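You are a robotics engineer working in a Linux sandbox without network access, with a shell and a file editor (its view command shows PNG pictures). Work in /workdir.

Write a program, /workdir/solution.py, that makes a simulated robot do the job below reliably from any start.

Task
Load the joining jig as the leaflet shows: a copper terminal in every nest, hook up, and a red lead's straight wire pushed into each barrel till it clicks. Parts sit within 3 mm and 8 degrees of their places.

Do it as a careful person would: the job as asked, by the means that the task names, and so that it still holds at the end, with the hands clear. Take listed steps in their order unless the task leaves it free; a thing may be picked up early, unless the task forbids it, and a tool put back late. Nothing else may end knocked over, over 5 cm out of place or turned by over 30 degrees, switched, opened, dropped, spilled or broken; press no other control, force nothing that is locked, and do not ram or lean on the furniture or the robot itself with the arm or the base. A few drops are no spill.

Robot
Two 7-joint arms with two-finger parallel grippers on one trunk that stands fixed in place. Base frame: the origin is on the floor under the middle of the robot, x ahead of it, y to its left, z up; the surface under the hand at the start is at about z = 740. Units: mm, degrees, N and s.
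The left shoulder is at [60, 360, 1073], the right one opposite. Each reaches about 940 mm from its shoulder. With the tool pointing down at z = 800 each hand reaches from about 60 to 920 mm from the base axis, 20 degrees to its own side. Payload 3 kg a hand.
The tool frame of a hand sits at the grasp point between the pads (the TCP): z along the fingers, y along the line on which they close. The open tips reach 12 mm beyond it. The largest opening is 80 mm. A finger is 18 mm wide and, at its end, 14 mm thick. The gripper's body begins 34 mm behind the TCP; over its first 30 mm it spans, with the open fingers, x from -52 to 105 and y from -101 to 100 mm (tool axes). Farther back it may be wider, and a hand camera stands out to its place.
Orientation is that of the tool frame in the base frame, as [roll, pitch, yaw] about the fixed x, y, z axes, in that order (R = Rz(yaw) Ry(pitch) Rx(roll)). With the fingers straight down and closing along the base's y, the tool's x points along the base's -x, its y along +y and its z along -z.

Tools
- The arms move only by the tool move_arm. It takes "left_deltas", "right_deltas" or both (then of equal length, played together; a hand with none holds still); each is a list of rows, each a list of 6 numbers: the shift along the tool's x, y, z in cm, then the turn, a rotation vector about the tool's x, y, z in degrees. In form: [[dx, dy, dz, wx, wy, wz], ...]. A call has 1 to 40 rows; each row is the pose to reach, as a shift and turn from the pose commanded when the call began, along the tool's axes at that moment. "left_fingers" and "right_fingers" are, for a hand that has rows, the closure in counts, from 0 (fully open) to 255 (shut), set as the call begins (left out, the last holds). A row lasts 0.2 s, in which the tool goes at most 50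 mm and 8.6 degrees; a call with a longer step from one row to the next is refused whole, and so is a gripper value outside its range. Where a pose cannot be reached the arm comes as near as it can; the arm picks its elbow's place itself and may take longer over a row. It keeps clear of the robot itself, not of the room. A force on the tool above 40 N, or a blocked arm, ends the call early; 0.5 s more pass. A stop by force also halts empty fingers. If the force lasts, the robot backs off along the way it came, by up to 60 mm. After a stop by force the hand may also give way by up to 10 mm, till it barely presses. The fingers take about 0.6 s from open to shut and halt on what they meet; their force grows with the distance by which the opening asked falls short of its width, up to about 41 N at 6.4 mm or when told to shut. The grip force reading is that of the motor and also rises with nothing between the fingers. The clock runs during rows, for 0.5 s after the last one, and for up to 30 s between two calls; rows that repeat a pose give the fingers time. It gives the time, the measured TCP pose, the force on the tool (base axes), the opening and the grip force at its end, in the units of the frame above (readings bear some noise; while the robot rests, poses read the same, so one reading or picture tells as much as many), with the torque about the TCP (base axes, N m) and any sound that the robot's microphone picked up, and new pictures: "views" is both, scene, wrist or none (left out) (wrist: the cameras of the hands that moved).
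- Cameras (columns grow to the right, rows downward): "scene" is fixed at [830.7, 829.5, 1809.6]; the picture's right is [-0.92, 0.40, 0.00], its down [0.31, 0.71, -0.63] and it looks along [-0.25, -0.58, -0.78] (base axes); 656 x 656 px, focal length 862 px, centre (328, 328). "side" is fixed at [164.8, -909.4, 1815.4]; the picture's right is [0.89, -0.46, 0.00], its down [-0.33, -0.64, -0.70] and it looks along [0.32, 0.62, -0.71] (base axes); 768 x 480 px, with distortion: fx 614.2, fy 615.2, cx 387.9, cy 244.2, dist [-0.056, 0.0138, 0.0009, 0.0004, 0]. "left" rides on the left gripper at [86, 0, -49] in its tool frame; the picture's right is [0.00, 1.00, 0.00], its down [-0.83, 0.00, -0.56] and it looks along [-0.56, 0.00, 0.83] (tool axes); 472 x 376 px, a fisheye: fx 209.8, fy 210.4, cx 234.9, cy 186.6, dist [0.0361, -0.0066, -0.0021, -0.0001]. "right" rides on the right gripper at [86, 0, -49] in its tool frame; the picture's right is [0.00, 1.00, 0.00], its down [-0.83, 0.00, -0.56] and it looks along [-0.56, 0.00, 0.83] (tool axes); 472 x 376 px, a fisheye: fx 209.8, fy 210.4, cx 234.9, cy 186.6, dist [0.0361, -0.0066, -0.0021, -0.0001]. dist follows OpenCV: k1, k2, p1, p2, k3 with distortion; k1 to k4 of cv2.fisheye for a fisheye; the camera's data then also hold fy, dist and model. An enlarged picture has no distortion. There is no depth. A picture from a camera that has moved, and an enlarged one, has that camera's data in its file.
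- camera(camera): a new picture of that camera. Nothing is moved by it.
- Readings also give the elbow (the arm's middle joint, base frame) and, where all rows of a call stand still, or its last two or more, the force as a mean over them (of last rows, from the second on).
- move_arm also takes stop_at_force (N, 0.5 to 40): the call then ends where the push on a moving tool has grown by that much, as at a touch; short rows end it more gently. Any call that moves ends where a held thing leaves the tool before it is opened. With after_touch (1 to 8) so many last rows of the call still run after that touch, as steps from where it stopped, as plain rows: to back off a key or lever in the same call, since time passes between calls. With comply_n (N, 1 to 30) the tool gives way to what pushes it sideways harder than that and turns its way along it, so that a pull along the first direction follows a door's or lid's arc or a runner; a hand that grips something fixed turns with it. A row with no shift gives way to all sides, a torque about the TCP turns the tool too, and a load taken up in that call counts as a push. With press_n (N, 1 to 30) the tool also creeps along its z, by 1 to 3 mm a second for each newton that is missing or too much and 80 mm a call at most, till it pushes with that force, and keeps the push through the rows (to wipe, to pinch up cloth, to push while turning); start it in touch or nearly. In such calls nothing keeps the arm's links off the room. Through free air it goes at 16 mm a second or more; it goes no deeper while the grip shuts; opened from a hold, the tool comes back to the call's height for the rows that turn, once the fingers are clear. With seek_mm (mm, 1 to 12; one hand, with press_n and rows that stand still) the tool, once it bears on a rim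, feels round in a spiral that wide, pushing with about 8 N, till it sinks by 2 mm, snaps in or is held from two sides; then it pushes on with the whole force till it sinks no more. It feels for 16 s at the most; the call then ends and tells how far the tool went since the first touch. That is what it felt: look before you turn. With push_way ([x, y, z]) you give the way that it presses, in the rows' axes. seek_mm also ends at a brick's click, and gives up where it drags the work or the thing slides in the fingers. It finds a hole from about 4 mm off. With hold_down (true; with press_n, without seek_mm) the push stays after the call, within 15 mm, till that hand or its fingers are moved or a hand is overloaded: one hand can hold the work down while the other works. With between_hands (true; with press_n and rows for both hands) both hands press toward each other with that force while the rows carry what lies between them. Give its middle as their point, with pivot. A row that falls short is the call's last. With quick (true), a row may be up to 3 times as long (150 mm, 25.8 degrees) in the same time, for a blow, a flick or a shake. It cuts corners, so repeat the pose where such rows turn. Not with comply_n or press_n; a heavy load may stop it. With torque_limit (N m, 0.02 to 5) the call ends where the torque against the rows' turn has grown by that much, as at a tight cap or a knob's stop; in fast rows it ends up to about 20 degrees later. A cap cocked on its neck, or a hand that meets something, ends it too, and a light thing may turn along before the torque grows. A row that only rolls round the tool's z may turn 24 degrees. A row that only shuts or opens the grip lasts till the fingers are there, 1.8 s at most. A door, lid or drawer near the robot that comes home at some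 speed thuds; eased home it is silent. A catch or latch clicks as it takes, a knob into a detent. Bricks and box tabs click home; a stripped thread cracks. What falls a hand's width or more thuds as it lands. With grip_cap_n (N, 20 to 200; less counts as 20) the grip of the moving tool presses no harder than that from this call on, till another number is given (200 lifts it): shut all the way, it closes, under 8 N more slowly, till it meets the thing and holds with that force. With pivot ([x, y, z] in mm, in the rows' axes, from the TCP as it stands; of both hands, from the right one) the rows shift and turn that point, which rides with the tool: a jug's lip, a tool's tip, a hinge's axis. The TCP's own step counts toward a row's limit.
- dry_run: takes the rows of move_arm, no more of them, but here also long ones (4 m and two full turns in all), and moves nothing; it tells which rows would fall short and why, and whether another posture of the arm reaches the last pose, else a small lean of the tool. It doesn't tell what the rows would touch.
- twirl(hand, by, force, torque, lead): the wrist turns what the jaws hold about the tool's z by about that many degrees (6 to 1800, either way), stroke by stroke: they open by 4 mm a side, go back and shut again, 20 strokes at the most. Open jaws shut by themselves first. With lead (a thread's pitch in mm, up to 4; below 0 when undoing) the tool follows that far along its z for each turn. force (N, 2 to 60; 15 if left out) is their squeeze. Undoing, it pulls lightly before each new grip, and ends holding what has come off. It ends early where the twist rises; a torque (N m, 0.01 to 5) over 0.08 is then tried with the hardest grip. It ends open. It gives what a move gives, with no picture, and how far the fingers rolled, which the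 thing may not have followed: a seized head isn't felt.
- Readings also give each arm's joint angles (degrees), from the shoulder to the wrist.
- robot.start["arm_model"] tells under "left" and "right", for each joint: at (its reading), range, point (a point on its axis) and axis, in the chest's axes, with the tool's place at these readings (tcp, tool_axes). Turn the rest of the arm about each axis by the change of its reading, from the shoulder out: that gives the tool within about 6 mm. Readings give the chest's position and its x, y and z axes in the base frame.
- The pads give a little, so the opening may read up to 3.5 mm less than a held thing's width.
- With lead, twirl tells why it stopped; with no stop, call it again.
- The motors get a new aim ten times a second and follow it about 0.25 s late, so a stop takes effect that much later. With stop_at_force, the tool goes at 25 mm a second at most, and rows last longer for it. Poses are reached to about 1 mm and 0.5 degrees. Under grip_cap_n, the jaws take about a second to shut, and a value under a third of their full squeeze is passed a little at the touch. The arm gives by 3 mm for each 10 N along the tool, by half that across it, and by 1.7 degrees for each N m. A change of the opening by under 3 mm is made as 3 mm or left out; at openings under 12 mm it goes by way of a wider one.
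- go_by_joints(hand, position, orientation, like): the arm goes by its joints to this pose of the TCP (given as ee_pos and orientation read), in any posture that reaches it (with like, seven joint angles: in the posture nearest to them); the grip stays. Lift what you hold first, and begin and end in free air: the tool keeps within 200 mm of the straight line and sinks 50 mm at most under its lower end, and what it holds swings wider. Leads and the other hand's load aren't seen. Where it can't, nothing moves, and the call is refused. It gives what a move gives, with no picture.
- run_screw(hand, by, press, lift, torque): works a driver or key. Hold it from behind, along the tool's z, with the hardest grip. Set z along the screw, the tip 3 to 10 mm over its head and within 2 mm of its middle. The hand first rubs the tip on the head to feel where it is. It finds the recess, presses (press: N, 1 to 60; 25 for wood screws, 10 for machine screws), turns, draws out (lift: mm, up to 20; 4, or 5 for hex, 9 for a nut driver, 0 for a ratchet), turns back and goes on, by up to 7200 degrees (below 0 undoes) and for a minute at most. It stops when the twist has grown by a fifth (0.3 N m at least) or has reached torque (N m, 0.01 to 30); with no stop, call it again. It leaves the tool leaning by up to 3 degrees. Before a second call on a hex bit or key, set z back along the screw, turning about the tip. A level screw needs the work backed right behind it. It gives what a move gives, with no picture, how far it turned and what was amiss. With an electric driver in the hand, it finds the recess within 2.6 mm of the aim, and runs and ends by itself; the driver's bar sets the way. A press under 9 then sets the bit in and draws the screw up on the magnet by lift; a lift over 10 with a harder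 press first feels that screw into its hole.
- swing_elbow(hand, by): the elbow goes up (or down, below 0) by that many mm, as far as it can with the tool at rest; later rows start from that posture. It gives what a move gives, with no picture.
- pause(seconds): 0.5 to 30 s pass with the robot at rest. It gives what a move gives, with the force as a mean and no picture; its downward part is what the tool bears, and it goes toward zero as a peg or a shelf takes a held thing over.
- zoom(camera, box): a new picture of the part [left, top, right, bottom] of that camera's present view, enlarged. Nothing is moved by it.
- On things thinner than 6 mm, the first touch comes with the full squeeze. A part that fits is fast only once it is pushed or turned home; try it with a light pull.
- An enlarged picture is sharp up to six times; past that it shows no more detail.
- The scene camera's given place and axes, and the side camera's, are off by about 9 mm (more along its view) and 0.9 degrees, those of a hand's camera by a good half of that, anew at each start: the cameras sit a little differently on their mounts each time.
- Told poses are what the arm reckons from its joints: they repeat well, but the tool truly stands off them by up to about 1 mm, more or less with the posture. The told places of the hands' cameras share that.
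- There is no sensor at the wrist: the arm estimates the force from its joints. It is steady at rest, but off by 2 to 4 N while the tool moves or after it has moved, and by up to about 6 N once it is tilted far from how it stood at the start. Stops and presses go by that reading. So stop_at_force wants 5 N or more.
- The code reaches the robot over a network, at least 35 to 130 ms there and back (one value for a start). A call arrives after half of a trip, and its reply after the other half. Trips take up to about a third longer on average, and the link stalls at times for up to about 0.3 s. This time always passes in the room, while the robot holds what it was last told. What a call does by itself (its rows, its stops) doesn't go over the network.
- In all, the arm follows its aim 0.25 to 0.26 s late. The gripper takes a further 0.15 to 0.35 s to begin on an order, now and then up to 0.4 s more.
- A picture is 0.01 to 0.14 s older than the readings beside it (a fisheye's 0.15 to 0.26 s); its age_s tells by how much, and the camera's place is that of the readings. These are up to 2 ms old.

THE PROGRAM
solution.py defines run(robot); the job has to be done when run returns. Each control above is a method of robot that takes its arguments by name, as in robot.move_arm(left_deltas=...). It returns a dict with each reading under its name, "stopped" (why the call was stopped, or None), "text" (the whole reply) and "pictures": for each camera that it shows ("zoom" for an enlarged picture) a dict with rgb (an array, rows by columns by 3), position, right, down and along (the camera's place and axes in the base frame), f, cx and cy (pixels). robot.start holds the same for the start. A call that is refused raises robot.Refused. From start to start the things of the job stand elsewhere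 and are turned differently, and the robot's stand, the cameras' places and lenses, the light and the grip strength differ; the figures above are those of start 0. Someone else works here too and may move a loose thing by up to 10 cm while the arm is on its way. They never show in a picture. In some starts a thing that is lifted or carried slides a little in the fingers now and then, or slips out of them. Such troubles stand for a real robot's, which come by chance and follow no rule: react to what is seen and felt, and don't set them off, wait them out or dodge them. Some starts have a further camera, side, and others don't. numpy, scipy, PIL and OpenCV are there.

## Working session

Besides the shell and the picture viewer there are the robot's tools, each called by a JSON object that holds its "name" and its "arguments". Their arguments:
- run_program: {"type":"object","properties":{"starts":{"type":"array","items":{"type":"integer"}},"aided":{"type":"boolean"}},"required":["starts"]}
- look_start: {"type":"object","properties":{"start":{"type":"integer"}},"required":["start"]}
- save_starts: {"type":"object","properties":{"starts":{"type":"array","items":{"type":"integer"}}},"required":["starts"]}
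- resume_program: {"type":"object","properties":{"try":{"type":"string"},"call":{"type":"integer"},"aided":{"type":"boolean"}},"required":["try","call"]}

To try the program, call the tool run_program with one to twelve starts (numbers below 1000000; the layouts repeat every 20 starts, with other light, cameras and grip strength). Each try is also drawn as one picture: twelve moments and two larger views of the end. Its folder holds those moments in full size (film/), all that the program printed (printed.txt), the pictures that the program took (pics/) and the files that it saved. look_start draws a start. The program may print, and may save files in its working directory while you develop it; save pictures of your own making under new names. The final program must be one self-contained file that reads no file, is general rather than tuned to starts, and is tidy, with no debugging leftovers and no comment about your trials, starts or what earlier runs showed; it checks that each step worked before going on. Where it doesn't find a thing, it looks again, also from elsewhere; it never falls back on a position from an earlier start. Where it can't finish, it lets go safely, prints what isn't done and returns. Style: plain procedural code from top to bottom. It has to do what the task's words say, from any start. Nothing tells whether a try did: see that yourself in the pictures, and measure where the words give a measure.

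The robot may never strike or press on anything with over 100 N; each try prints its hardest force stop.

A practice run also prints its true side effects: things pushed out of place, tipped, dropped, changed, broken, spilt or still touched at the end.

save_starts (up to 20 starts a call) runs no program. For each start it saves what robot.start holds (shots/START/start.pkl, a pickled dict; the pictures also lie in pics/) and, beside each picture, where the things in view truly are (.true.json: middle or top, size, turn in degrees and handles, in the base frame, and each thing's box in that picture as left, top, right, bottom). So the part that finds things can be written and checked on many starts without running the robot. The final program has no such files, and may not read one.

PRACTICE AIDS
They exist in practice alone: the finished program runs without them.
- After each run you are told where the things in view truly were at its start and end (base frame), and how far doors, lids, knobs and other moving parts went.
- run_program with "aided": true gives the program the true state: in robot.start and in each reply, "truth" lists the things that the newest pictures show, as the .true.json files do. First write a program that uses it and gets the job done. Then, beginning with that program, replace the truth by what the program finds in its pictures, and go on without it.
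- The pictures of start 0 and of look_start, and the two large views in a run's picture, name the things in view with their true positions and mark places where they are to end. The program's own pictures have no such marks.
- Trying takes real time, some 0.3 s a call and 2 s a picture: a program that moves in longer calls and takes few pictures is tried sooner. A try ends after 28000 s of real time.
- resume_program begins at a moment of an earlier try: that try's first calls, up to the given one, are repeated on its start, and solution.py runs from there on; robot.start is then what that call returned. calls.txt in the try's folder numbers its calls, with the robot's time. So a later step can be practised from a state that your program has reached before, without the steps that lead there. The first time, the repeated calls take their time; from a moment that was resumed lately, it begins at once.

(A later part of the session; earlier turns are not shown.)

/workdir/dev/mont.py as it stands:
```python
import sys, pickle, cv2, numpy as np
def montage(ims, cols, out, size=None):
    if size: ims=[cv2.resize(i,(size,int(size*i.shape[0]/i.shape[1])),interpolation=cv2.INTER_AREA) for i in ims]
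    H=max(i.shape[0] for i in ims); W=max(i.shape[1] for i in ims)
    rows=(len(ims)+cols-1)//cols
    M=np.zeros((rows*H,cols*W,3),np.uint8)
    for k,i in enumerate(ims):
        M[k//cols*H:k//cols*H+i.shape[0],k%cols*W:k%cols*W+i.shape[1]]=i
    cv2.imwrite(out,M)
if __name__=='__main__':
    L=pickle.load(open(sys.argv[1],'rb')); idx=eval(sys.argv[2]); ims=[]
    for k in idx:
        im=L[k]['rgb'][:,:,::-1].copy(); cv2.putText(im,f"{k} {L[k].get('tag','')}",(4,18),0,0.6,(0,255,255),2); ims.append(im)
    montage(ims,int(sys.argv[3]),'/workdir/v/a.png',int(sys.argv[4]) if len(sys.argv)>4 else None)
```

```bash
cd /workdir && cat src/50_parts.py; cat src/dev.py; cat dev/off.py; cat dev/ev.py; cat dev/t4.py
```

```text
# ---------------------------------------------------------------- finding the parts

def over_jig(S, points, margin=0.0):
    local = apply(inv(S.jig), points)
    return bool(np.any((abs(local[..., 0]) < PLATE_HALF[0] + margin) & (abs(local[..., 1]) < PLATE_HALF[1] + margin)))


def on_jig(S, kind, T):
    return over_jig(S, corners(kind, T), -1)


def obstructions(S, view, without=None):
    """The mask of all that may hide a part, or be taken for one."""
    others = [(part.kind, part.pose) for part in S.loose if part is not without]
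    mask = hand_mask(view) | parts_mask(view, held_parts(S, view) + seated_parts(S) + others, 1.5)
    if S.easel is not None:
        mask |= silhouette(view, EASEL, S.easel)
    return mask


def guesses(view, kind, hidden, spot, floor):
    """For each way of lying, the two poses near the spot whose silhouettes best match the part's colour."""
    pixel = project(view, spot)[0]
    shrink = 1.5 / pixels_per_mm(view, spot)
    small = SimpleNamespace(eye=view.eye, f=view.f * shrink, size=(90, 90), centre=(view.centre - pixel) * shrink + 45)
    evidence = np.where(view.warm, 1, -np.clip(0.4 + 3 * view.cool, 0.4, 1)).astype(np.float32) * ~hidden
    patch = cv2.warpAffine(evidence, np.c_[shrink * np.eye(2), 75 - shrink * pixel], (150, 150))
    found = []
    for pitch, roll in kind.rests:
        lying = resting(kind, pose(*spot, 0, pitch, roll), floor)
        matches = []
        for yaw in range(0, 180 if kind.wires else 360, 9):
            T = pose(*lying[:3, 3], yaw, pitch, roll)
            scores = cv2.matchTemplate(patch, silhouette(small, kind.body, T).astype(np.float32), cv2.TM_CCORR)
            _, score, _, offset = cv2.minMaxLoc(scores)
            T[:3, 3] = on_plane(view, project(view, T[:3, 3])[0] + (np.array(offset) - 30) / shrink, T[2, 3])
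            matches.append((score, T))
        matches.sort(key=lambda match: -match[0])
        found.append(matches[0])
        found += [match for match in matches if difference(match[1], matches[0][1])[1] > 40][:1]
    top = max(score for score, _ in found)
    return [T for score, T in found if score > 0.7 * top > 0]


def overlap(sights, kind, T):
    """How well the part's silhouette and its colour coincide, from 0 to 1.

    Faces that glare or mirror the ground lose their colour; they count in part if they differ from the ground.
    """
    both = either = 0
    for view, hidden in sights:
        shown = silhouette(view, kind.body, T)
        near = grown(shown, 4 * pixels_per_mm(view, T[:3, 3])) & ~hidden
        if (near & ~shown).any():
            pale = view.cool < np.median(view.cool[near & ~shown]) - 0.1
            both += np.where(view.warm, 1, 0.7 * pale)[shown & near].sum()
            either += ((shown | view.warm) & near).sum()
    return both / max(either, 1)


def kind_by_colour(view, mask):
    """Whether the most strongly coloured pixels in the mask are copper or red; None if there are none."""
    mask = mask & view.warm
    if mask.sum() < 10:
        return None
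    red, green, blue = view.rgb[mask & (view.cool <= np.median(view.cool[mask]))].mean(axis=0) + 1
    return TERMINAL if math.log(green / blue) > 0.335 * math.log(red / blue) else LEAD


def wire_evidence(sights, T):
    """How much speaks for a lead's wires being where this pose has them."""
    total = 0.0
    for view, hidden in sights:
        _, pixels, normals = outline(view, WIRE_GLINT, T, hidden)
        if len(pixels):
            scale = pixels_per_mm(view, T[:3, 3])
            inner, outer = (cv2.remap(view.dull, (pixels + side * scale * normals)[None].astype(np.float32), None,
                                      cv2.INTER_LINEAR) for side in (-1.3, 1.3))
            total += (np.clip((outer - inner) / 0.2, -0.5, 1) - 0.3).sum() / scale
    return total


def with_wires(sights, T):
    """Of the poses that a sleeve's outline leaves open, the one that puts its wire and tail right."""
    sights = [(view, hidden | grown(silhouette(view, LEAD.body, T), 2)) for view, hidden in sights]
    options = [T @ pose(yaw=flip, roll=roll) for flip in (0, 180) for roll in range(-220, 41, 10)]
    return max(options, key=lambda option: wire_evidence(sights, option) + 2 * (abs(numbers(option)[5]) < 5))


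def refine(S, sights, kind, T, layers=None):
    """Fit a part where it lies. On the jig it may lie at any height and slant, which takes two views to tell."""
    roll = 10 if kind.wires and layers is None else 0.5
    slack = (5, 5, 4, 15, 12, 25) if on_jig(S, kind, T) and len(sights) > 1 else (5, 5, 0.15, 15, 0.3, roll)
    return fit(sights, layers or layers_of(kind), T, levelled(T), slack, (3, 2, 1.5, 1, 0.7, 0.5))


def recognise(S, views, spot):
    """The part that the pictures show at the spot, or None."""
    sights = [(view, obstructions(S, view)) for view in views]
    floors = {S.table} | ({S.jig[2, 3] + 3} if over_jig(S, spot, 25) else set())
    best = (0.55, None, None)
    for kind, floor, (view, hidden) in product(KINDS, floors, sights):
        middle = on_plane(views[0], project(views[0], spot)[0], floor + 6)
        if not over_jig(S, middle, -3 if floor == S.table else 8) == (floor > S.table):
            continue
        for guess in guesses(view, kind, hidden, middle, floor):
            T = refine(S, sights, kind, guess, layers_of(kind)[:1]).pose
            score = overlap(sights, kind, T) + 0.03 * (abs(numbers(T)[5]) < 20)
            score -= 0.2 * (kind_by_colour(view, silhouette(view, kind.body, T)) is not kind)
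            if score > best[0]:
                best = (score, kind, T)
    score, kind, T = best
    if kind is None:
        return None
    found = refine(S, sights, kind, with_wires(sights, T) if kind.wires else T)
    dev_log('recognise', kind.name, numbers(found.pose).round(1), round(score, 2), round(found.support, 2))  #DEV
    if found.support < 0.35:
        return None
    return SimpleNamespace(kind=kind, pose=found.pose, relays=0, gauged=kind is TERMINAL)


def in_picture(view, points):
    pixels, depths = project(view, points)
    return depths.min() > 8 and ((pixels > 0) & (pixels < view.size[::-1])).all()


def is_gone(view, hidden, kind, T):
    """Whether the picture shows the place of a part, without the part."""
    shown = silhouette(view, kind.body, T)
    visible = shown & ~hidden
    return (in_picture(view, apply(T, np.vstack(kind.body))) and visible.sum() > 0.7 * shown.sum()
            and (visible & grown(view.warm, 1)).sum() < 0.3 * visible.sum())


def is_workable(spot):
    return spot[0] > NEAREST - 15 and norm(spot[:2]) < 1150


def strangers(S, view):
    """Forget the loose parts that are gone from the picture, and give the spots that show unlisted ones."""
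    hidden = hand_mask(view) | parts_mask(view, held_parts(S, view), 3)
    if S.easel is not None:
        hidden |= grown(silhouette(view, EASEL, S.easel), 3)
    for part in [part for part in S.loose if is_gone(view, hidden, part.kind, part.pose)]:
        dev_log('gone', part.kind.name, numbers(part.pose).round(1))  #DEV
        forget(S, part)
    listed = parts_mask(view, seated_parts(S) + [(part.kind, part.pose) for part in S.loose], 3)
    count, labels, stats, middles = cv2.connectedComponentsWithStats((view.warm & ~hidden & ~listed).astype(np.uint8))
    spots = []
    for k in range(1, count):
        spot = on_plane(view, middles[k], S.table + 6)
        scale = pixels_per_mm(view, spot)
        if stats[k, 4] < 90 * scale ** 2 or stats[k, 2:4].max() > 130 * scale or not is_workable(spot):
            continue
        ring = grown(labels == k, 12 * scale) & ~view.warm & ~hidden
        on_ground = over_jig(S, spot, 15) or (view.cool[ring] > 0.15).sum() > 0.6 * ring.sum()
        if on_ground and all(norm(spot - other) > 20 for other in S.unknown):
            spots.append(spot)
    return spots


def forget(S, part):
    S.loose = [other for other in S.loose if other is not part]
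    S.last_seen = part.pose[:3, 3]


def viewpoints(S, hand, spot, yaws, distances, pitches=(0, -15, -28)):
    """For each yaw, a free pose within reach that shows the spot, if there is one."""
    heights, points = np.maximum(height_map(S), S.table + PART_HEIGHT), hand_points(80)
    for yaw in yaws:
        for distance, pitch in product(distances, pitches):
            T = viewpoint(S, hand, spot, yaw, distance, pitch)
            if spare_reach(S, hand, T) > 10 and clearance(heights, points, T) > 12:
                yield T
                break


def examine(S, hand, spot):
    """Look closely at a spot from two sides and list the part that lies there."""
    yaws = [yaw * SIDE[hand] for yaw in (-55, 15, -100, 55)]
    views = []
    for T in list(viewpoints(S, hand, spot, yaws, (190, 250, 330)))[:2]:
        travel(S, hand, T, opening=80)
        views.append(look_at(S, hand, spot, 55))
        blobs = [other for other in strangers(S, views[0]) if norm(other - spot) < 35]
        spot = min(blobs, key=lambda other: norm(other - spot), default=spot)
        if not blobs:
            return
    part = recognise(S, views, spot) if views else None
    if part is None:
        dev_log('unknown', spot.round(1))  #DEV
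        S.unknown.append(spot)
    elif not adopt(S, part):
        S.loose.append(part)


def gauge(S, part):
    """Measure a lead's roll from low behind its tail; from above, the glint on the wire misleads."""
    for hand in sorted(HANDS, key=lambda hand: hand != S.working):
        T = next(viewpoints(S, hand, part.pose[:3, 3], [numbers(part.pose)[3]], [150], (-30, -24)), None)
        if T is not None:
            travel(S, hand, T, opening=60)
            view = look_at(S, hand, apply(part.pose, (-10, 0, 0)), 40)
            found = refine(S, [(view, obstructions(S, view, part))], LEAD, part.pose)
            dev_log('gauge', numbers(found.pose).round(1), round(found.support, 2))  #DEV
            if found.support > 0.6:
                part.pose, part.gauged = found.pose @ pose(roll=-GLINT_ROLL), True
            return


def adopt(S, part):
    """List a part as loaded if it sits in a station; a lead only if it has clicked in there."""
    for station in S.joined if part.kind is LEAD else range(len(STATIONS)):
        if is_near(part.pose, seat(S.jig, part.kind, station), *SEAT_TOLERANCE):
            S.loaded[part.kind.name].add(station)
            return True
    return False


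def missing(S):
    """How many of the parts that the job needs are neither in the jig nor known to lie somewhere."""
    return sum(max(len(STATIONS) - len(S.loaded[kind.name]) - sum(part.kind is kind for part in S.loose), 0)
               for kind in KINDS)


def scan(S, hand, closely):
    """List the parts in the hand camera's wide view. Upright ones need no close look, unless it is asked for."""
    wide = look_wide(S, hand)
    doubtful = []
    for spot in strangers(S, wide):
        if any(norm(part.pose[:3, 3] - spot) < 12 for part in S.loose):
            continue
        part = None if closely else recognise(S, [look_at(S, hand, spot, 55)], spot)
        if part is not None and is_upright(S, part):
            part.pose, part.gauged = with_roll(part.pose, 0), True
            S.loose.append(part)
        else:
            doubtful.append(spot)
    for spot in doubtful:
        examine(S, hand, spot)
    for spot in strangers(S, wide):
        examine(S, hand, spot)


def is_upright(S, part, tolerance=20):
    return abs(numbers(part.pose)[5]) < tolerance and not on_jig(S, part.kind, part.pose)


def survey(S, closely):
    """Look over the table, beginning where a part was last seen, till no part is missing."""
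    S.unknown = []
    places = [(570, -290), (780, -270), (570, 290), (780, 270), (570, 0), (780, 0),
              (570, 520), (800, 520), (570, -520), (800, -520), (930, 330), (930, -330)]
    if S.last_seen is not None:
        places = sorted(places + [tuple(S.last_seen[:2])], key=lambda place: math.dist(place, S.last_seen[:2]))
    for yaw, (x, y) in product((0, -50), places):
        if missing(S) <= S.lost:
            break
        for hand in sorted(HANDS, key=lambda hand: -y * SIDE[hand] - 100 * (hand == S.working)):
            spot = np.array([max(x, 470), y, S.table])
            T = next(viewpoints(S, hand, spot, [yaw * SIDE[hand]], (330, 400)), None)
            if T is not None:
                travel(S, hand, T, opening=80)
                scan(S, hand, closely)
                break
    S.lost, S.last_seen = missing(S), None
    dev_log('surveyed', len(S.loose), 'loose, lost', S.lost)  #DEV


# ---- development aids
import pickle as _pickle, time as _time, copy as _copy
np.set_printoptions(suppress=True, linewidth=200)
DEV = SimpleNamespace(file=None, pics=[], n=0, calls=0, t0=_time.time(), fits=[], S=None)
def dev_log(*a, loud=False):
    if DEV.file is None: DEV.file = open('log.txt', 'w')
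    print(*a, file=DEV.file, flush=True)
    if loud: print(*a)
class DevStop(Exception): pass
DEV.troubles, DEV.max_troubles, DEV.max_calls = 0, 10, 1100
def dev_trouble(S, *a):
    DEV.troubles += 1
    dev_log('TROUBLE', *a, f'(call {DEV.calls})')
    if DEV.troubles >= DEV.max_troubles: raise DevStop
def dev_move(S, hand, batch, options):
    if DEV.calls > DEV.max_calls: raise DevStop
    DEV.calls += 1; DEV.S = S
    r = S.reply; e = numbers(inv(batch[-1]) @ told(S, hand))
    dev_log(f"  #{DEV.calls} t={r['clock']:.0f} {hand[0]} n={len(batch)} to", numbers(batch[-1]).round(1), 'err', e.round(1), 'F', r[hand + '_ft_force'], 'w', r[hand + '_width'], r[hand + '_grip_force'], 'J', np.round(r[hand + '_joint angles']).astype(int),
            {k: v for k, v in options.items()} or '', 'STOP' if r['stopped'] else '', *[l[:170] for l in r['text'].split('\n') if not l.startswith(('left_', 'right_', 'chest', 'clock', 'left joints allow', 'right joints allow')) and l.strip()])
def dev_picture(S, hand, picture, truth):
    DEV.calls += 1; DEV.n += 1
    st = {k: v for k, v in vars(S).items() if k not in ('robot', 'easel_sights', 'lens', 'heights', 'reply', 'loose', 'held')}
    st['reply'] = {k: v for k, v in S.reply.items() if k not in ('pictures', 'arm_model', 'truth')}
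    strip = lambda p: {k: (v.name if k == 'kind' else v) for k, v in vars(p).items() if k != 'source'}
    st['loose'] = [strip(p) for p in S.loose]; st['held'] = strip(S.held) if S.held else None
    DEV.pics.append(_copy.deepcopy(dict(n=DEV.n, call=DEV.calls, hand=hand, state=st, picture={k: v for k, v in picture.items() if k != 'rgb'})))
    DEV.pics[-1]['fits'] = []; DEV.pics[-1]['truth'] = truth
    dev_log(f'  #{DEV.calls} picture {DEV.n}')
def dev_fit(sights, layers, T, support):
    if DEV.pics:
        view, hidden = sights[-1]
        DEV.pics[-1]['fits'].append((np.vstack([outline(view, l[0], T, hidden)[1] for l in layers]).astype('f2'), support))
def dev_dump():
    _pickle.dump(DEV.pics, open('pics.pkl', 'wb'))
    dev_log('real time', round(_time.time() - DEV.t0), 'cpu', round(_time.process_time()), 'calls', DEV.calls, 'pictures', DEV.n, 'clock', DEV.S and DEV.S.reply['clock'], loud=True)
"""offline helpers: load(run) -> pics; state(run,n) -> S, view; show(run, ns)"""
import sys, glob, pickle, os
sys.path.insert(0, '/workdir/dev')
from mont import montage
exec(''.join(open(f).read() for f in sorted(glob.glob('/workdir/src/[0-9]*.py'))) + open('/workdir/src/dev.py').read())
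DEV.file = sys.stdout
def folder(run): a = str(run).split("_"); return sorted(glob.glob(f"/workdir/runs/{int(a[0]):03d}_start" + (a[1] if len(a) > 1 else "*")))[0]
_cache = {}
def load(run):
    if run not in _cache:
        _cache[run] = (pickle.load(open(folder(run) + '/pics.pkl', 'rb')), sorted(glob.glob(folder(run) + '/pics/*_zoom.png'), key=lambda f: int(os.path.basename(f).split('_')[0])))
    return _cache[run]
def rgb(run, n): return cv2.imread(load(run)[1][n - 1])[:, :, ::-1].copy()
def state(run, n):
    p = load(run)[0][n - 1]; S = SimpleNamespace(**_copy.deepcopy(p['state'])); K = {k.name: k for k in KINDS}
    mk = lambda d: SimpleNamespace(**{**d, 'kind': K[d['kind']]})
    S.loose = [mk(d) for d in S.loose]; S.held = mk(S.held) if S.held else None
    S.heights = fixed_heights(S)
    return S, make_view(S, p['hand'], {**p['picture'], 'rgb': rgb(run, n)})
def dots(im, px, col=(0, 255, 255)):
    for q in np.asarray(px, float):
        if np.isfinite(q).all() and abs(q).max() < 3000: cv2.circle(im, (int(round(q[0])), int(round(q[1]))), 0, col, -1)
def drawn(run, n, last=3):
    im = rgb(run, n)[:, :, ::-1].copy(); f = load(run)[0][n - 1]['fits'][-last:] if last else []
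    for (px, s), col in zip(f[::-1], [(0, 255, 255), (255, 255, 0), (255, 0, 255)]): dots(im, px, col)
    cv2.putText(im, f'{run}:{n} ' + ' '.join(f'{s:.2f}' for _, s in f), (4, 16), 0, 0.5, (255, 255, 255), 1)
    return im
if __name__ == '__main__':
    run = sys.argv[1]; ns = eval(sys.argv[2])
    montage([drawn(run, n, int(sys.argv[5]) if len(sys.argv) > 5 else 2) for n in ns], int(sys.argv[3]), '/workdir/v/a.png', int(sys.argv[4]) if len(sys.argv) > 4 and int(sys.argv[4]) else None)
import sys, glob, re
# ev.py RUN [before] [after] [pattern]: event lines round each trouble
run = sys.argv[1]; b = int(sys.argv[2]) if len(sys.argv) > 2 else 6; a = int(sys.argv[3]) if len(sys.argv) > 3 else 0
pat = sys.argv[4] if len(sys.argv) > 4 else 'TROUBLE|RETRY'
r, _, s = run.partition('_')
for f in sorted(glob.glob(f'/workdir/runs/{int(r):03d}_start{s or "*"}/log.txt')):
    L = []; p = ''
    for l in open(f):
        m = re.match(r'  #\d+ picture (\d+)', l)
        if m: p = m.group(1)
        elif not l.startswith('  #'): L.append(f'{p:>4} ' + re.sub(r"[{}']|point|opening.*", '', re.sub(r' +', ' ', l.rstrip()))[:130])
    keep = sorted({j for i, l in enumerate(L) if re.search(pat, l) for j in range(max(0, i - b), min(len(L), i + a + 1))})
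    print('=====', f.split('/')[-2]); last = None
    for j in keep:
        if last is not None and j != last + 1: print('   --')
        print(L[j]); last = j
# fault injection: drop held parts on purpose
import random as _random
DEV.max_troubles, DEV.max_calls = 30, 2200
_arrive = arrive
def arrive(S, hand, station, back):
    if not hasattr(DEV, 'rng'):
        DEV.rng = _random.Random(int(abs(S.jig[0, 3]) * 1000)); DEV.dropped = set()
        DEV.todo = {('terminal', k): m for k, m in zip(DEV.rng.sample(range(9), 3), ('tip', 'way', 'jig'))}
        DEV.todo.update({('lead', k): m for k, m in zip(DEV.rng.sample(range(9), 3), ('tip', 'way', 'jig'))})
    mode = DEV.todo.pop((S.held.kind.name, station), None)
    if mode:
        r = DEV.rng
        kind, jig = S.held.kind, S.jig_for[hand]
        if mode == 'tip':
            T = raised(S.aim[hand], 45)
            move(S, hand, [T])
            goals = [T @ pose(roll=r.choice((-14, 14)), pitch=r.uniform(-15, 0))]
            move(S, hand, goals)
        else:
            hover = raised(seat(jig, kind, station) @ pose(-back) @ inv(S.held.pose), 17)
            before = along(hover, jig[:3, 0], -95 - apply(inv(jig), hover[:3, 3])[0])
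            if mode == 'way':
                a, b = arm_numbers(S, hand, S.aim[hand])[0], arm_numbers(S, hand, before)[0]
                v = a + (b - a) * r.uniform(0.2, 0.9); v[2] = S.table + 48
                travel(S, hand, pose(*v))
            else:
                travel(S, hand, along(raised(hover, r.uniform(0, 8)), jig[:3, 0], -r.uniform(0, 50)), via=[before])
        dev_log('INJECT', mode, kind.name, numbers(told(S, hand) @ S.held.pose).round(0), loud=True)
        held = S.held; S.held = None
        move(S, hand, [], opening=30)
        S.held = held
        move(S, hand, [], opening=0)
    return _arrive(S, hand, station, back)
```

```bash
cd /workdir && grep -n "PLAN terminal 5" runs/022_start100/log.txt | head; awk '/PLAN terminal 5/{c++} c==1{print} /PLAN terminal 6/{exit}' runs/022_start100/log.txt | cut -c1-260 | head -50
```

```text
286:PLAN terminal 5 left [539. 303. 745. -22.  -0.   0.] direct {'point': (9.6, 0, 4.5), 'turn': 0, 'pitch': 0, 'roll': 0, 'opening': 24.5}
910:PLAN terminal 5 right [597. -59. 760.   0.  22.   0.] relay {'point': (10.1, 0, 2), 'turn': 0, 'pitch': 0, 'roll': 0, 'opening': 24.5}
938:PLAN terminal 5 right [597. -59. 760.   0.  22.   0.] relay {'point': (10.1, 0, 2), 'turn': 0, 'pitch': -17, 'roll': 0, 'opening': 24.5}
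966:PLAN terminal 5 right [597. -59. 760.   0.  22.   0.] relay {'point': (10.1, 0, 2), 'turn': 180, 'pitch': 0, 'roll': 0, 'opening': 24.5}
995:PLAN terminal 5 right [598. -58. 760.  -0.  22.   0.] relay {'point': (10.1, 0, 2), 'turn': 0, 'pitch': 24, 'roll': 0, 'opening': 24.5}
PLAN terminal 5 left [539. 303. 745. -22.  -0.   0.] direct {'point': (9.6, 0, 4.5), 'turn': 0, 'pitch': 0, 'roll': 0, 'opening': 24.5}
  #168 t=241 l n=9 to [548.4 299.6 789.2 -21.5  -0.    0. ] err [ 1.   0.5  2.  -0.4 -0.   0.1] F [0.2, 0.4, -0.8] w 24.3 0.1 J [ -5  23  10 137 -12  20  -6] {'left_fingers': 177} 
  #169 t=242 l n=2 to [548.4 299.6 789.2 -21.5  -0.    0. ] err [ 0.4  0.2 -0.1  0.1  0.1  0.2] F [1.6, 0.6, -2.1] w 24.3 0.0 J [ -5  24  10 137 -13  20  -5]  
  #170 picture 57
sight_part terminal [ 0.25  0.21  0.07 -0.23 -0.17 -0.06] roll -0.1 1.0 0.96
  #171 t=243 l n=2 to [548.7 299.7 776.3 -21.8  -0.    0. ] err [0.3 0.1 0.2 0.4 0.1 0.2] F [1.3, 0.1, -1.7] w 24.3 0.1 J [ -4  26   9 137 -13  18  -4]  
  #172 t=245 l n=4 to [548.7 299.7 759.3 -21.8  -0.    0. ] err [ 0.4  0.2 -0.2  0.4  0.1  0.2] F [0.9, -0.5, -0.9] w 24.3 0.1 J [ -3  28   8 136 -14  16  -4] {'stop_at_force': 9} 
  #173 t=246 l n=1 to [548.7 299.7 759.3 -21.8  -0.    0. ] err [ 0.4  0.3 -0.1 -0.1  0.1  0.2] F [1.4, 0.0, -0.7] w 11.4 42.8 J [ -3  28   8 136 -14  16  -4] {'left_fingers': 255} 
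  #174 t=250 l n=16 to [613.2 -60.6 787.8  -0.1   0.2   0.3] err [ 1.3  0.7 -1.8 -0.  -0.   0.2] F [0.3, -0.7, -0.7] w 11.4 43.2 J [ 30  48   8  90 -10  43  43]  
  #175 t=251 l n=2 to [613.2 -60.6 787.8  -0.1   0.2   0.3] err [ 0.5 -0.3  0.3 -0.  -0.   0.2] F [0.5, -0.3, -1.4] w 11.4 42.9 J [ 30  48   8  90 -10  43  43]  
  #176 picture 58
held terminal [ 0.17 -0.28 -0.29  0.22 -2.2  -0.22] 0.9
held tight terminal [-0.02 -0.32 -0.07  0.04 -0.02 -0.11] 0.91
local_jig 5 [-0.13  0.19  0.02 -0.02  0.01 -0.02] 0.94
  #177 t=252 l n=2 to [609.7 -60.1 778.8  -0.2   0.2   0.3] err [-0.4 -0.9  0.2  0.1 -0.   0.2] F [0.2, 1.6, -1.3] w 11.4 43.2 J [ 30  49   8  90 -10  42  43]  
  #178 t=254 l n=5 to [609.7 -60.1 768.8  -0.2   0.2   0.3] err [ 0.6 -0.3  2.   0.1 -0.   0.1] F [2.8, 0.6, 2.3] w 11.4 42.8 J [ 30  50   8  90 -10  41  43] {'stop_at_force': 8} 
bed_down -0.04
  #179 t=256 l n=9 to [616.7 -60.1 771.3  -0.2   0.2   0.3] err [-2.1 -0.1 -0.1  0.   0.3  0.2] F [-5.6, 0.3, 0.6] w 11.3 43.2 J [ 30  50   8  89 -10  42  42] {'stop_at_force': 9} 
  #180 t=258 l n=4 to [614.3 -60.1 767.8  -0.2   0.2   0.3] err [ 0.1 -0.3  2.7  0.   0.3  0.2] F [-0.5, 0.0, -0.6] w 11.3 43.2 J [ 30  50   8  89 -10  42  42] {'stop_at_force': 6} STOP stopped in row 4 (left hand): the force on the tool changed by as much as 
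wall at 1.44 drop 0.8
  #181 t=258 l n=1 to [614.3 -60.1 770.5  -0.2   0.2   0.3] err [ 0.1 -0.3  0.   0.   0.3  0.2] F [0.0, 0.2, -1.0] w 21.3 0.1 J [ 30  50   8  89 -10  42  42] {'left_fingers': 188} 
  #182 t=260 l n=4 to [614.3 -60.1 800.5  -0.2   0.2   0.3] err [ 0.1 -0.3  0.   0.   0.3  0.2] F [0.2, -0.8, -2.4] w 21.3 0.0 J [30 47  9 90 -9 45 42]  
  #183 picture 59
local_jig 5 [ 0.24  0.17  0.2  -0.02  0.13 -0.02] 0.97
sits terminal 5 [-1.61  0.32  0.17 -1.99 -1.81 -3.74] 0.51 0.74
PLAN terminal 6 left [573. 224. 745. -11.  -0.   0.] direct {'point': (9.6, 0, 4.5), 'turn': 0, 'pitch': 0, 'roll': 0, 'opening': 24.5}
```

```bash
cd /workdir; for r in runs/02[0-2]_* runs/01[5-9]_*; do grep -h "^sits" $r/log.txt; done | python3 -c "
import sys,re,numpy as np
d={'terminal':[],'lead':[]}
for l in sys.stdin:
    k=l.split()[1]; v=re.search(r'\[(.*)\]',l).group(1).split(); s=l.split(']')[1].split()
    d[k].append([*map(float,v),*map(float,s[:2])])
np.set_printoptions(suppress=True,linewidth=200)
for k,a in d.items():
    a=np.array(a); print(k,len(a)); print(a[np.argsort(a[:,7])][:25])
    print(np.percentile(a,[0.5,2,50,98,99.5],axis=0).round(2))
"
```

```text
terminal 991
[[ 0.78  0.2   0.06  0.13 -0.23  0.38  0.59  0.67]
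 [ 0.76  0.17  0.09  0.08 -0.21  0.34  0.61  0.68]
 [ 0.76  0.23  0.07  0.22 -0.28  0.55  0.6   0.68]
 [-1.61  0.32  0.17 -1.99 -1.81 -3.74  0.51  0.74]
 [ 0.27  0.86 -0.03 -4.28  3.42 -3.84  0.48  0.74]
 [ 2.18  1.42  0.21 -3.7  -0.36 -1.99  0.52  0.81]
 [ 1.12 -0.56  0.07 -1.45 -3.64 -2.36  0.67  0.81]
 [ 0.88 -0.31  0.08 -0.91 -1.59 -1.7   0.8   0.85]
 [ 2.46 -0.15  0.08 -0.14 -1.23 -0.96  0.71  0.86]
 [-0.18 -0.34  0.17 -0.58 -1.99 -2.09  0.81  0.86]
 [ 1.09 -0.29  0.04 -0.84 -1.05 -2.21  0.8   0.86]
 [ 0.97 -0.3   0.04 -0.85 -1.15 -1.37  0.84  0.86]
 [ 2.07 -0.21  0.12 -0.69 -1.98 -1.21  0.71  0.87]
 [ 2.12 -0.09  0.06 -0.25 -1.24 -0.56  0.7   0.87]
 [ 2.14 -0.19  0.09 -0.38 -1.54 -0.98  0.72  0.87]
 [ 2.07 -0.13  0.08 -0.12 -1.2  -0.67  0.71  0.88]
 [ 2.01 -0.21  0.06  0.06 -1.54 -0.3   0.71  0.88]
 [ 2.05 -0.2   0.05  0.09 -1.4  -0.27  0.68  0.88]
 [ 2.06 -0.14  0.07 -0.2  -1.07 -0.5   0.7   0.88]
 [ 0.71 -0.1   0.07 -0.27 -4.19  0.39  0.65  0.88]
 [ 1.07 -0.07  0.11 -0.95 -0.7  -3.5   0.75  0.88]
 [-0.09 -0.14  0.13  0.91 -1.86  1.62  0.79  0.88]
 [ 2.01  0.04  0.14 -0.72 -1.87 -1.18  0.73  0.88]
 [ 1.71  0.1   0.11 -0.71 -1.23 -1.25  0.71  0.88]
 [ 0.19 -0.31  0.12 -1.17 -2.73 -2.08  0.84  0.88]]
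[[-0.4  -0.55 -0.19 -2.2  -4.01 -4.12  0.59  0.81]
 [-0.29 -0.48 -0.13 -1.77 -3.44 -3.54  0.66  0.88]
 [ 0.6  -0.04  0.01 -0.62 -1.24 -1.45  0.79  0.91]
 [ 1.42  0.46  0.24  1.48 -0.21  3.42  0.86  0.93]
 [ 2.07  0.62  0.31  1.93  0.03  4.5   0.87  0.94]]
lead 846
[[-0.27  0.06  0.27  1.78 -2.67 -1.67  0.69  0.76]
 [-0.25  0.09  0.27  1.86 -2.42 -2.81  0.69  0.77]
 [-0.25  0.03  0.23  1.45 -1.72 -1.87  0.68  0.77]
 [-0.23  0.12  0.27  1.63 -2.36 -1.42  0.7   0.77]
 [-0.49 -0.09  0.18  1.81 -1.23 -2.03  0.61  0.78]
 [-0.31  0.36  0.29  1.56 -2.07 -1.52  0.76  0.78]
 [-0.13  0.2   0.22  1.12 -2.04 -1.45  0.73  0.78]
 [-0.36  0.02  0.27  1.61 -2.34 -1.05  0.73  0.79]
 [ 0.11 -0.08 -0.   -0.52 -1.3  -3.19  0.83  0.81]
 [-0.43  0.52  0.41  0.85 -1.46 -2.5   0.88  0.81]
 [-1.08  0.38  0.34  1.39  1.14 -1.71  0.89  0.82]
 [-0.83  0.42  0.28  1.59  0.64 -1.38  0.84  0.82]
 [-0.81  1.74  0.48 -1.41 -1.13 -4.23  0.76  0.82]
 [-0.9   0.3   0.21  0.9   0.11 -3.71  0.71  0.83]
 [-1.27  0.45  0.46 -0.02 -0.45 -3.64  0.96  0.85]
 [-1.14  0.67  0.45  0.45 -0.17 -3.85  0.95  0.86]
 [ 0.05  0.38 -0.12 -0.33 -1.18 -3.83  0.95  0.86]
 [-0.45  0.8   0.13 -0.64 -1.88  1.35  0.94  0.86]
 [-0.22 -0.28  0.31 -0.31 -0.12  2.01  0.87  0.86]
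 [-0.97  0.63  0.46  0.59 -0.23 -4.18  0.93  0.86]
 [-1.23 -0.13  0.47  0.42  0.3  -3.12  0.94  0.86]
 [-0.85  0.22  0.45  0.65 -0.12 -2.24  0.93  0.86]
 [-0.56  0.61 -0.15 -0.75 -1.18 -4.03  0.95  0.86]
 [-0.63  0.25  0.42  0.53 -0.45 -3.89  0.93  0.87]
 [-0.35  0.48  0.16 -0.63 -1.73  2.93  0.93  0.87]]
[[-1.26 -0.5  -0.13 -1.4  -2.65 -4.72  0.7   0.78]
 [-1.19 -0.47 -0.   -1.23 -2.47 -4.18  0.85  0.86]
 [-0.65  0.07  0.31 -0.26 -1.16 -0.54  0.94  0.92]
 [-0.21  0.6   0.45  0.74  0.88  3.19  0.97  0.96]
 [-0.05  0.75  0.47  1.61  1.19  3.38  0.97  0.96]]
```

```bash
cd /workdir && python3 dev/off.py 22_100 "[55,56,58,59,61,62]" 3 520 0 && python3 dev/ev.py 22_100 3 3 'sits terminal 5|TROUBLE|RETRY' | head -70
```

```text
===== 022_start100
  58 bed_down -0.04
  58 wall at 1.44 drop 0.8
  59 local_jig 5 [ 0.24 0.17 0.2 -0.02 0.13 -0.02] 0.97
  59 sits terminal 5 [-1.61 0.32 0.17 -1.99 -1.81 -3.74] 0.51 0.74
  59 PLAN terminal 6 left [573. 224. 745. -11. -0. 0.] direct : (9.6, 0, 4.5), turn: 0, pitch: 0, roll: 0, 
  60 sight_part terminal [ 0.24 0.07 0.06 -0.21 -0.15 -0.05] roll -0.1 1.0 0.96
  61 held terminal [-0.08 0.37 -0.15 -0.42 -0.61 0.13] 0.93
   --
  82 push 7.5 -1.89 24.8 False
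  82 push 9.0 -1.79 29.8 False
  82 push 10.5 -1.49 31.3 False
  82 RETRY lead 5
  83 held lead [-1.61 -0.09 0.17 0.23 1.47 -0.05] 0.92
  83 held tight lead [ 0. -0.12 -0.67 0.04 0.03 -0.11] 0.92
  83 local_jig 5 [-0.46 -0.15 -0.09 0.05 -0.01 0.02] 0.96
   --
  83 push 7.5 -1.5 24.8 False
  83 push 9.0 -1.5 29.1 False
  83 push 10.5 -1.5 31.1 False
  83 RETRY lead 5
  84 held lead [-1.19 0.07 0.3 0.1 1.46 -0.07] 0.88
  84 held tight lead [ 0. 0.02 -0.31 0.04 0.03 -0.1 ] 0.9
  84 local_jig 5 [-0.42 0.07 -0.34 0.05 -0. 0.03] 0.94
   --
  84 push 9.0 -1.21 27.6 False
  84 push 10.5 -1.31 30.5 False
  84 push 12.0 -0.11 32.5 False
  84 RETRY lead 5
  84 TROUBLE load lead 5 the lead did not click into barrel 6 (call 350)
  85 held lead [-3.01 0.05 0.43 0.13 1.92 -0.08] 0.93
  85 held tight lead [-0.02 -0.05 -1.54 0.01 0.01 -0.04] 0.9
  86 sight_part lead [-1.95 0.22 0.1 -0.35 -0.19 2.32] roll 2.3 0.96 0.96
   --
  87 sits terminal 4 [ 0.81 0.11 -0.01 -0.65 -0.31 -2.7 ] 0.84 0.91
  87 sits lead 4 [-0.68 0.06 0.4 -0.3 -1.7 -0.26] 0.92 0.93
  88 local_jig 5 [-0.04 0.51 -0.23 0.09 0.03 -0.03] 0.98
  88 sits terminal 5 [ 0.27 0.86 -0.03 -4.28 3.42 -3.84] 0.48 0.74
  89 local_jig 6 [-0.22 0.49 -0.07 0.07 0.04 -0.04] 0.98
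  89 sits terminal 6 [ 0.04 -0.34 0.04 -1.11 -1.92 -2.62] 0.86 0.92
  92 recognise terminal [597.5 -57.1 757.5 -6.8 13.7 -1.7] 0.79 0.64
   --
  96 surveyed 5 loose, lost 0
  96 PLAN lead 6 right [597. -59. 759. -0. 22. 0.] relay : (10.1, 0, 2), turn: 0, pitch: -17, roll: 0, 
  97 sight_part terminal [-1.04 0.28 -0.07 1.55 0.34 -0.11] roll 0.1 0.79 0.83
  97 TROUBLE load lead 6 the part slipped out of the fingers (call 384)
  98 local_jig 3 [ 0.41 -0.1 0.02 0.01 -0.03 0.1 ] 0.99
  98 sits terminal 3 [ 0.82 0.1 0. -0.75 -0.45 -2.84] 0.82 0.91
  98 sits lead 3 [-0.66 0.07 0.38 -0.37 -1.38 -0.08] 0.94 0.93
   --
 103 surveyed 5 loose, lost 0
 103 PLAN lead 6 right [598. -57. 757. -8. 13. -0.] relay : (10.1, 0, 2), turn: 180, pitch: 0, roll: 0, 
 104 sight_part terminal [ 1.91 -1.7 0.01 6.75 0.03 0.06] roll -0.1 0.69 0.8
 104 TROUBLE load lead 6 the fingers did not close on a terminal (call 404)
 105 local_jig 4 [-0.03 0.09 -0.28 0.11 0.03 -0.02] 0.97
 105 sits terminal 4 [ 0.78 0.15 -0.01 -0.55 -0.38 -2.71] 0.78 0.91
 105 sits lead 4 [-0.7 0.04 0.39 -0.35 -1.75 -0.28] 0.95 0.94
   --
 109 surveyed 5 loose, lost 0
 109 PLAN lead 6 right [598. -59. 760. 0. 22. 0.] relay : (10.1, 0, 2), turn: 0, pitch: 24, roll: 0, 
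 110 sight_part terminal [-0.26 0.33 0.02 1.18 -0.12 -0.21] roll 0.1 0.85 0.92
 110 TROUBLE load lead 6 the fingers did not close on a terminal (call 421)
 111 local_jig 4 [ 0.14 -0.11 -0.23 0. 0.05 -0.02] 0.97
 111 sits terminal 4 [ 0.81 0.19 -0.02 -0.53 -0.41 -2.9 ] 0.79 0.9
 111 sits lead 4 [-0.66 0.05 0.38 -0.35 -1.75 0.28] 0.96 0.93
   --
 115 surveyed 5 loose, lost 0
 115 PLAN lead 6 right [597. -59. 760. 0. 22. 0.] relay : (10.1, 0, 2), turn: 180, pitch: -17, roll: 0, 
 116 sight_part terminal [-1.36 -0.13 0.02 -0.19 -0.07 -0.19] roll -0.0 0.94 0.93
 116 TROUBLE load lead 6 the fingers did not close on a terminal (call 439)
```

View /workdir/v/a.png

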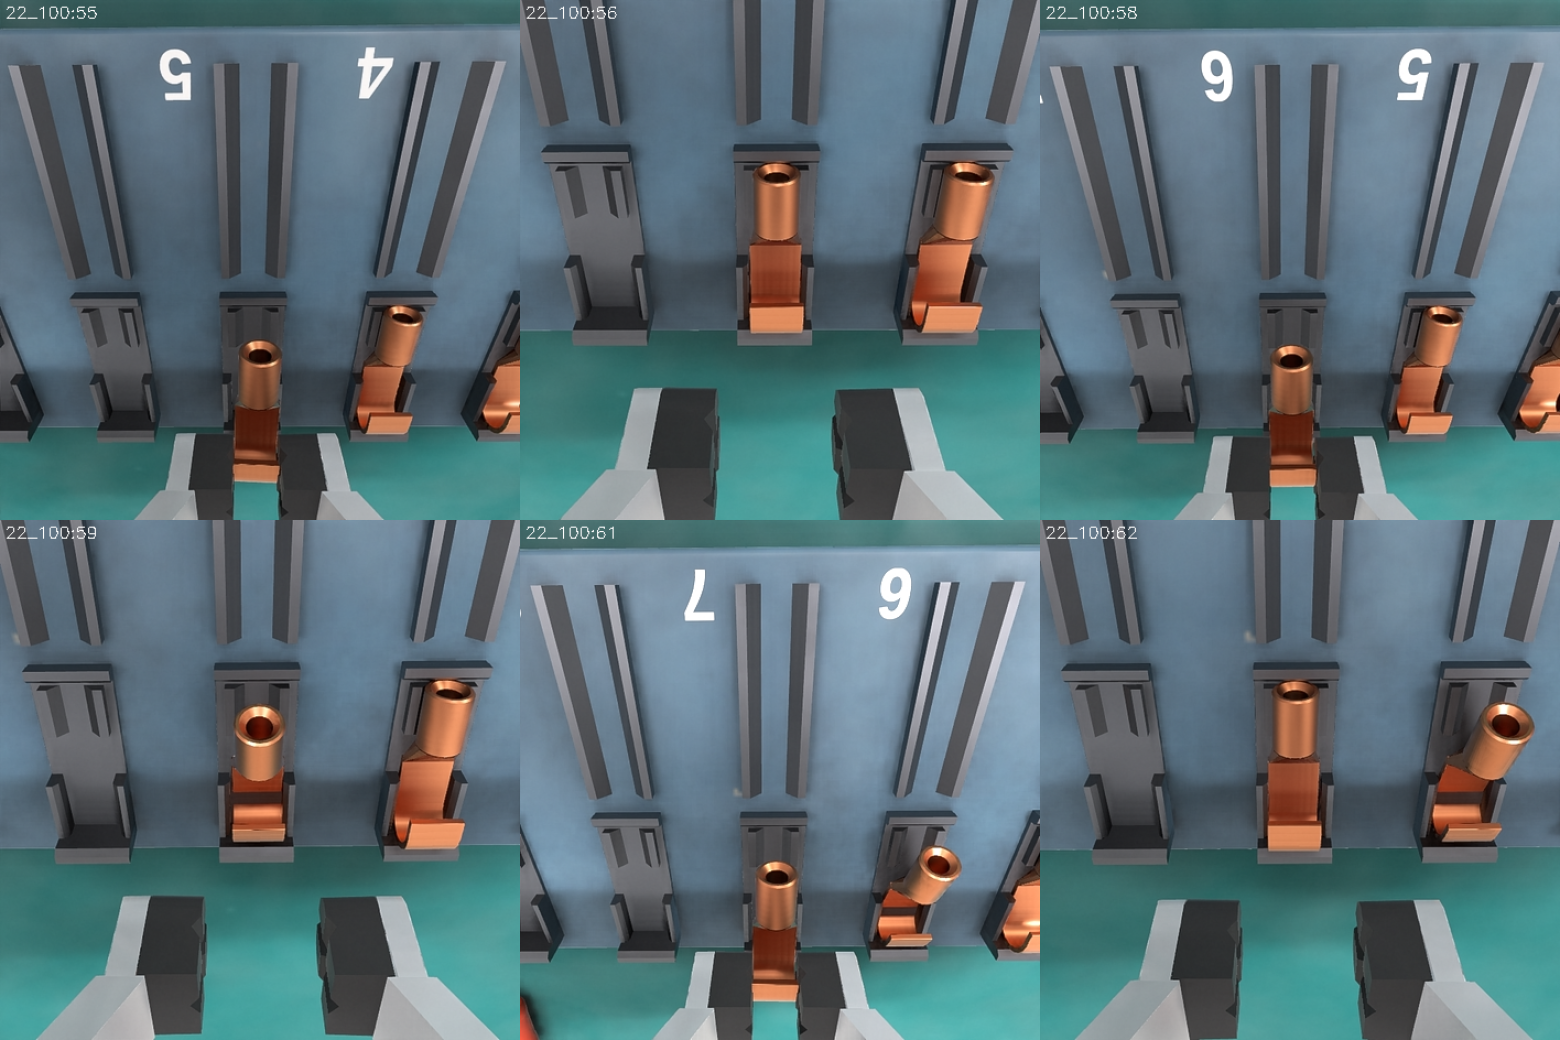

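```bash
cd /workdir && python3 - <<'E'
import glob,re
for f in sorted(glob.glob('runs/0[12]*/log.txt')):
    p=0
    for l in open(f):
        m=re.match(r'  #\d+ picture (\d+)',l)
        if m:p=m.group(1)
        if l.startswith('sits'):
            s=l.split(']')[1].split()
            if float(s[1])<0.84 or float(s[0])<0.62: print(f.split('/')[1],p,l.strip())
E
```

```text
011_start0 226 sits lead 8 [-0.24  1.46  0.35 -1.84 -3.31 -3.21] 0.84 0.82
011_start0 229 sits lead 5 [-0.1   0.87  0.19 -2.17 -3.62 -1.14] 0.83 0.83
013_start20 60 sits terminal 5 [-0.13 -0.12 -0.25 -0.38  5.77  2.62] 0.7 0.83
014_start25 39 sits lead 0 [-0.94 -0.09  0.57  0.64  0.52  0.04] 0.9 0.81
014_start25 78 sits lead 1 [-1.    0.33  0.51  0.79 -0.3  -2.58] 0.88 0.82
014_start25 88 sits lead 2 [-1.25  0.24  0.58  0.94  0.12 -0.91] 0.9 0.82
014_start25 105 sits lead 3 [-1.09  0.31  0.54  0.97  0.16 -1.28] 0.91 0.82
014_start25 108 sits lead 4 [-1.36 -0.04  0.51  0.96  0.4  -2.54] 0.87 0.82
014_start25 111 sits lead 5 [-0.98  0.08  0.52  1.16  0.76 -0.85] 0.93 0.82
014_start25 114 sits lead 6 [-0.61  0.3   0.18  0.53 -0.25 -3.15] 0.69 0.82
014_start25 117 sits lead 7 [-0.36  0.41  0.15  0.67 -1.43 -2.2 ] 0.72 0.83
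015_start26 196 sits terminal 0 [ 2.18  1.42  0.21 -3.7  -0.36 -1.99] 0.52 0.81
015_start26 196 sits lead 0 [-0.81  1.74  0.48 -1.41 -1.13 -4.23] 0.76 0.82
015_start27 103 sits terminal 8 [ 1.12 -0.56  0.07 -1.45 -3.64 -2.36] 0.67 0.81
015_start28 40 sits terminal 0 [-0.06  0.29  0.19  0.14 -3.06  0.73] 0.6 0.91
015_start28 112 sits terminal 7 [-0.12  0.11  0.18 -0.81 -3.49  0.75] 0.57 0.9
016_start33 63 sits terminal 8 [ 0.23  0.24 -0.01 -0.72 -1.86  1.79] 0.59 0.91
020_start43 160 sits lead 1 [ 0.11 -0.08 -0.   -0.52 -1.3  -3.19] 0.83 0.81
021_start45 125 sits lead 5 [-0.36  0.02  0.27  1.61 -2.34 -1.05] 0.73 0.79
021_start45 135 sits lead 6 [-1.08  0.38  0.34  1.39  1.14 -1.71] 0.89 0.82
021_start45 138 sits lead 7 [-0.83  0.42  0.28  1.59  0.64 -1.38] 0.84 0.82
021_start45 145 sits lead 8 [-0.9   0.3   0.21  0.9   0.11 -3.71] 0.71 0.83
021_start45 146 sits lead 8 [-0.13  0.2   0.22  1.12 -2.04 -1.45] 0.73 0.78
021_start45 147 sits lead 7 [-0.25  0.09  0.27  1.86 -2.42 -2.81] 0.69 0.77
021_start45 148 sits lead 6 [-0.27  0.06  0.27  1.78 -2.67 -1.67] 0.69 0.76
021_start45 149 sits lead 5 [-0.23  0.12  0.27  1.63 -2.36 -1.42] 0.7 0.77
021_start45 150 sits lead 4 [-0.25  0.03  0.23  1.45 -1.72 -1.87] 0.68 0.77
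021_start45 151 sits lead 3 [-0.31  0.36  0.29  1.56 -2.07 -1.52] 0.76 0.78
021_start45 152 sits lead 2 [-0.49 -0.09  0.18  1.81 -1.23 -2.03] 0.61 0.78
021_start45 153 sits lead 1 [-0.43  0.52  0.41  0.85 -1.46 -2.5 ] 0.88 0.81
022_start100 59 sits terminal 5 [-1.61  0.32  0.17 -1.99 -1.81 -3.74] 0.51 0.74
022_start100 88 sits terminal 5 [ 0.27  0.86 -0.03 -4.28  3.42 -3.84] 0.48 0.74
022_start106 102 sits terminal 2 [ 0.76  0.23  0.07  0.22 -0.28  0.55] 0.6 0.68
022_start106 110 sits terminal 2 [ 0.76  0.17  0.09  0.08 -0.21  0.34] 0.61 0.68
022_start106 118 sits terminal 2 [ 0.78  0.2   0.06  0.13 -0.23  0.38] 0.59 0.67
```

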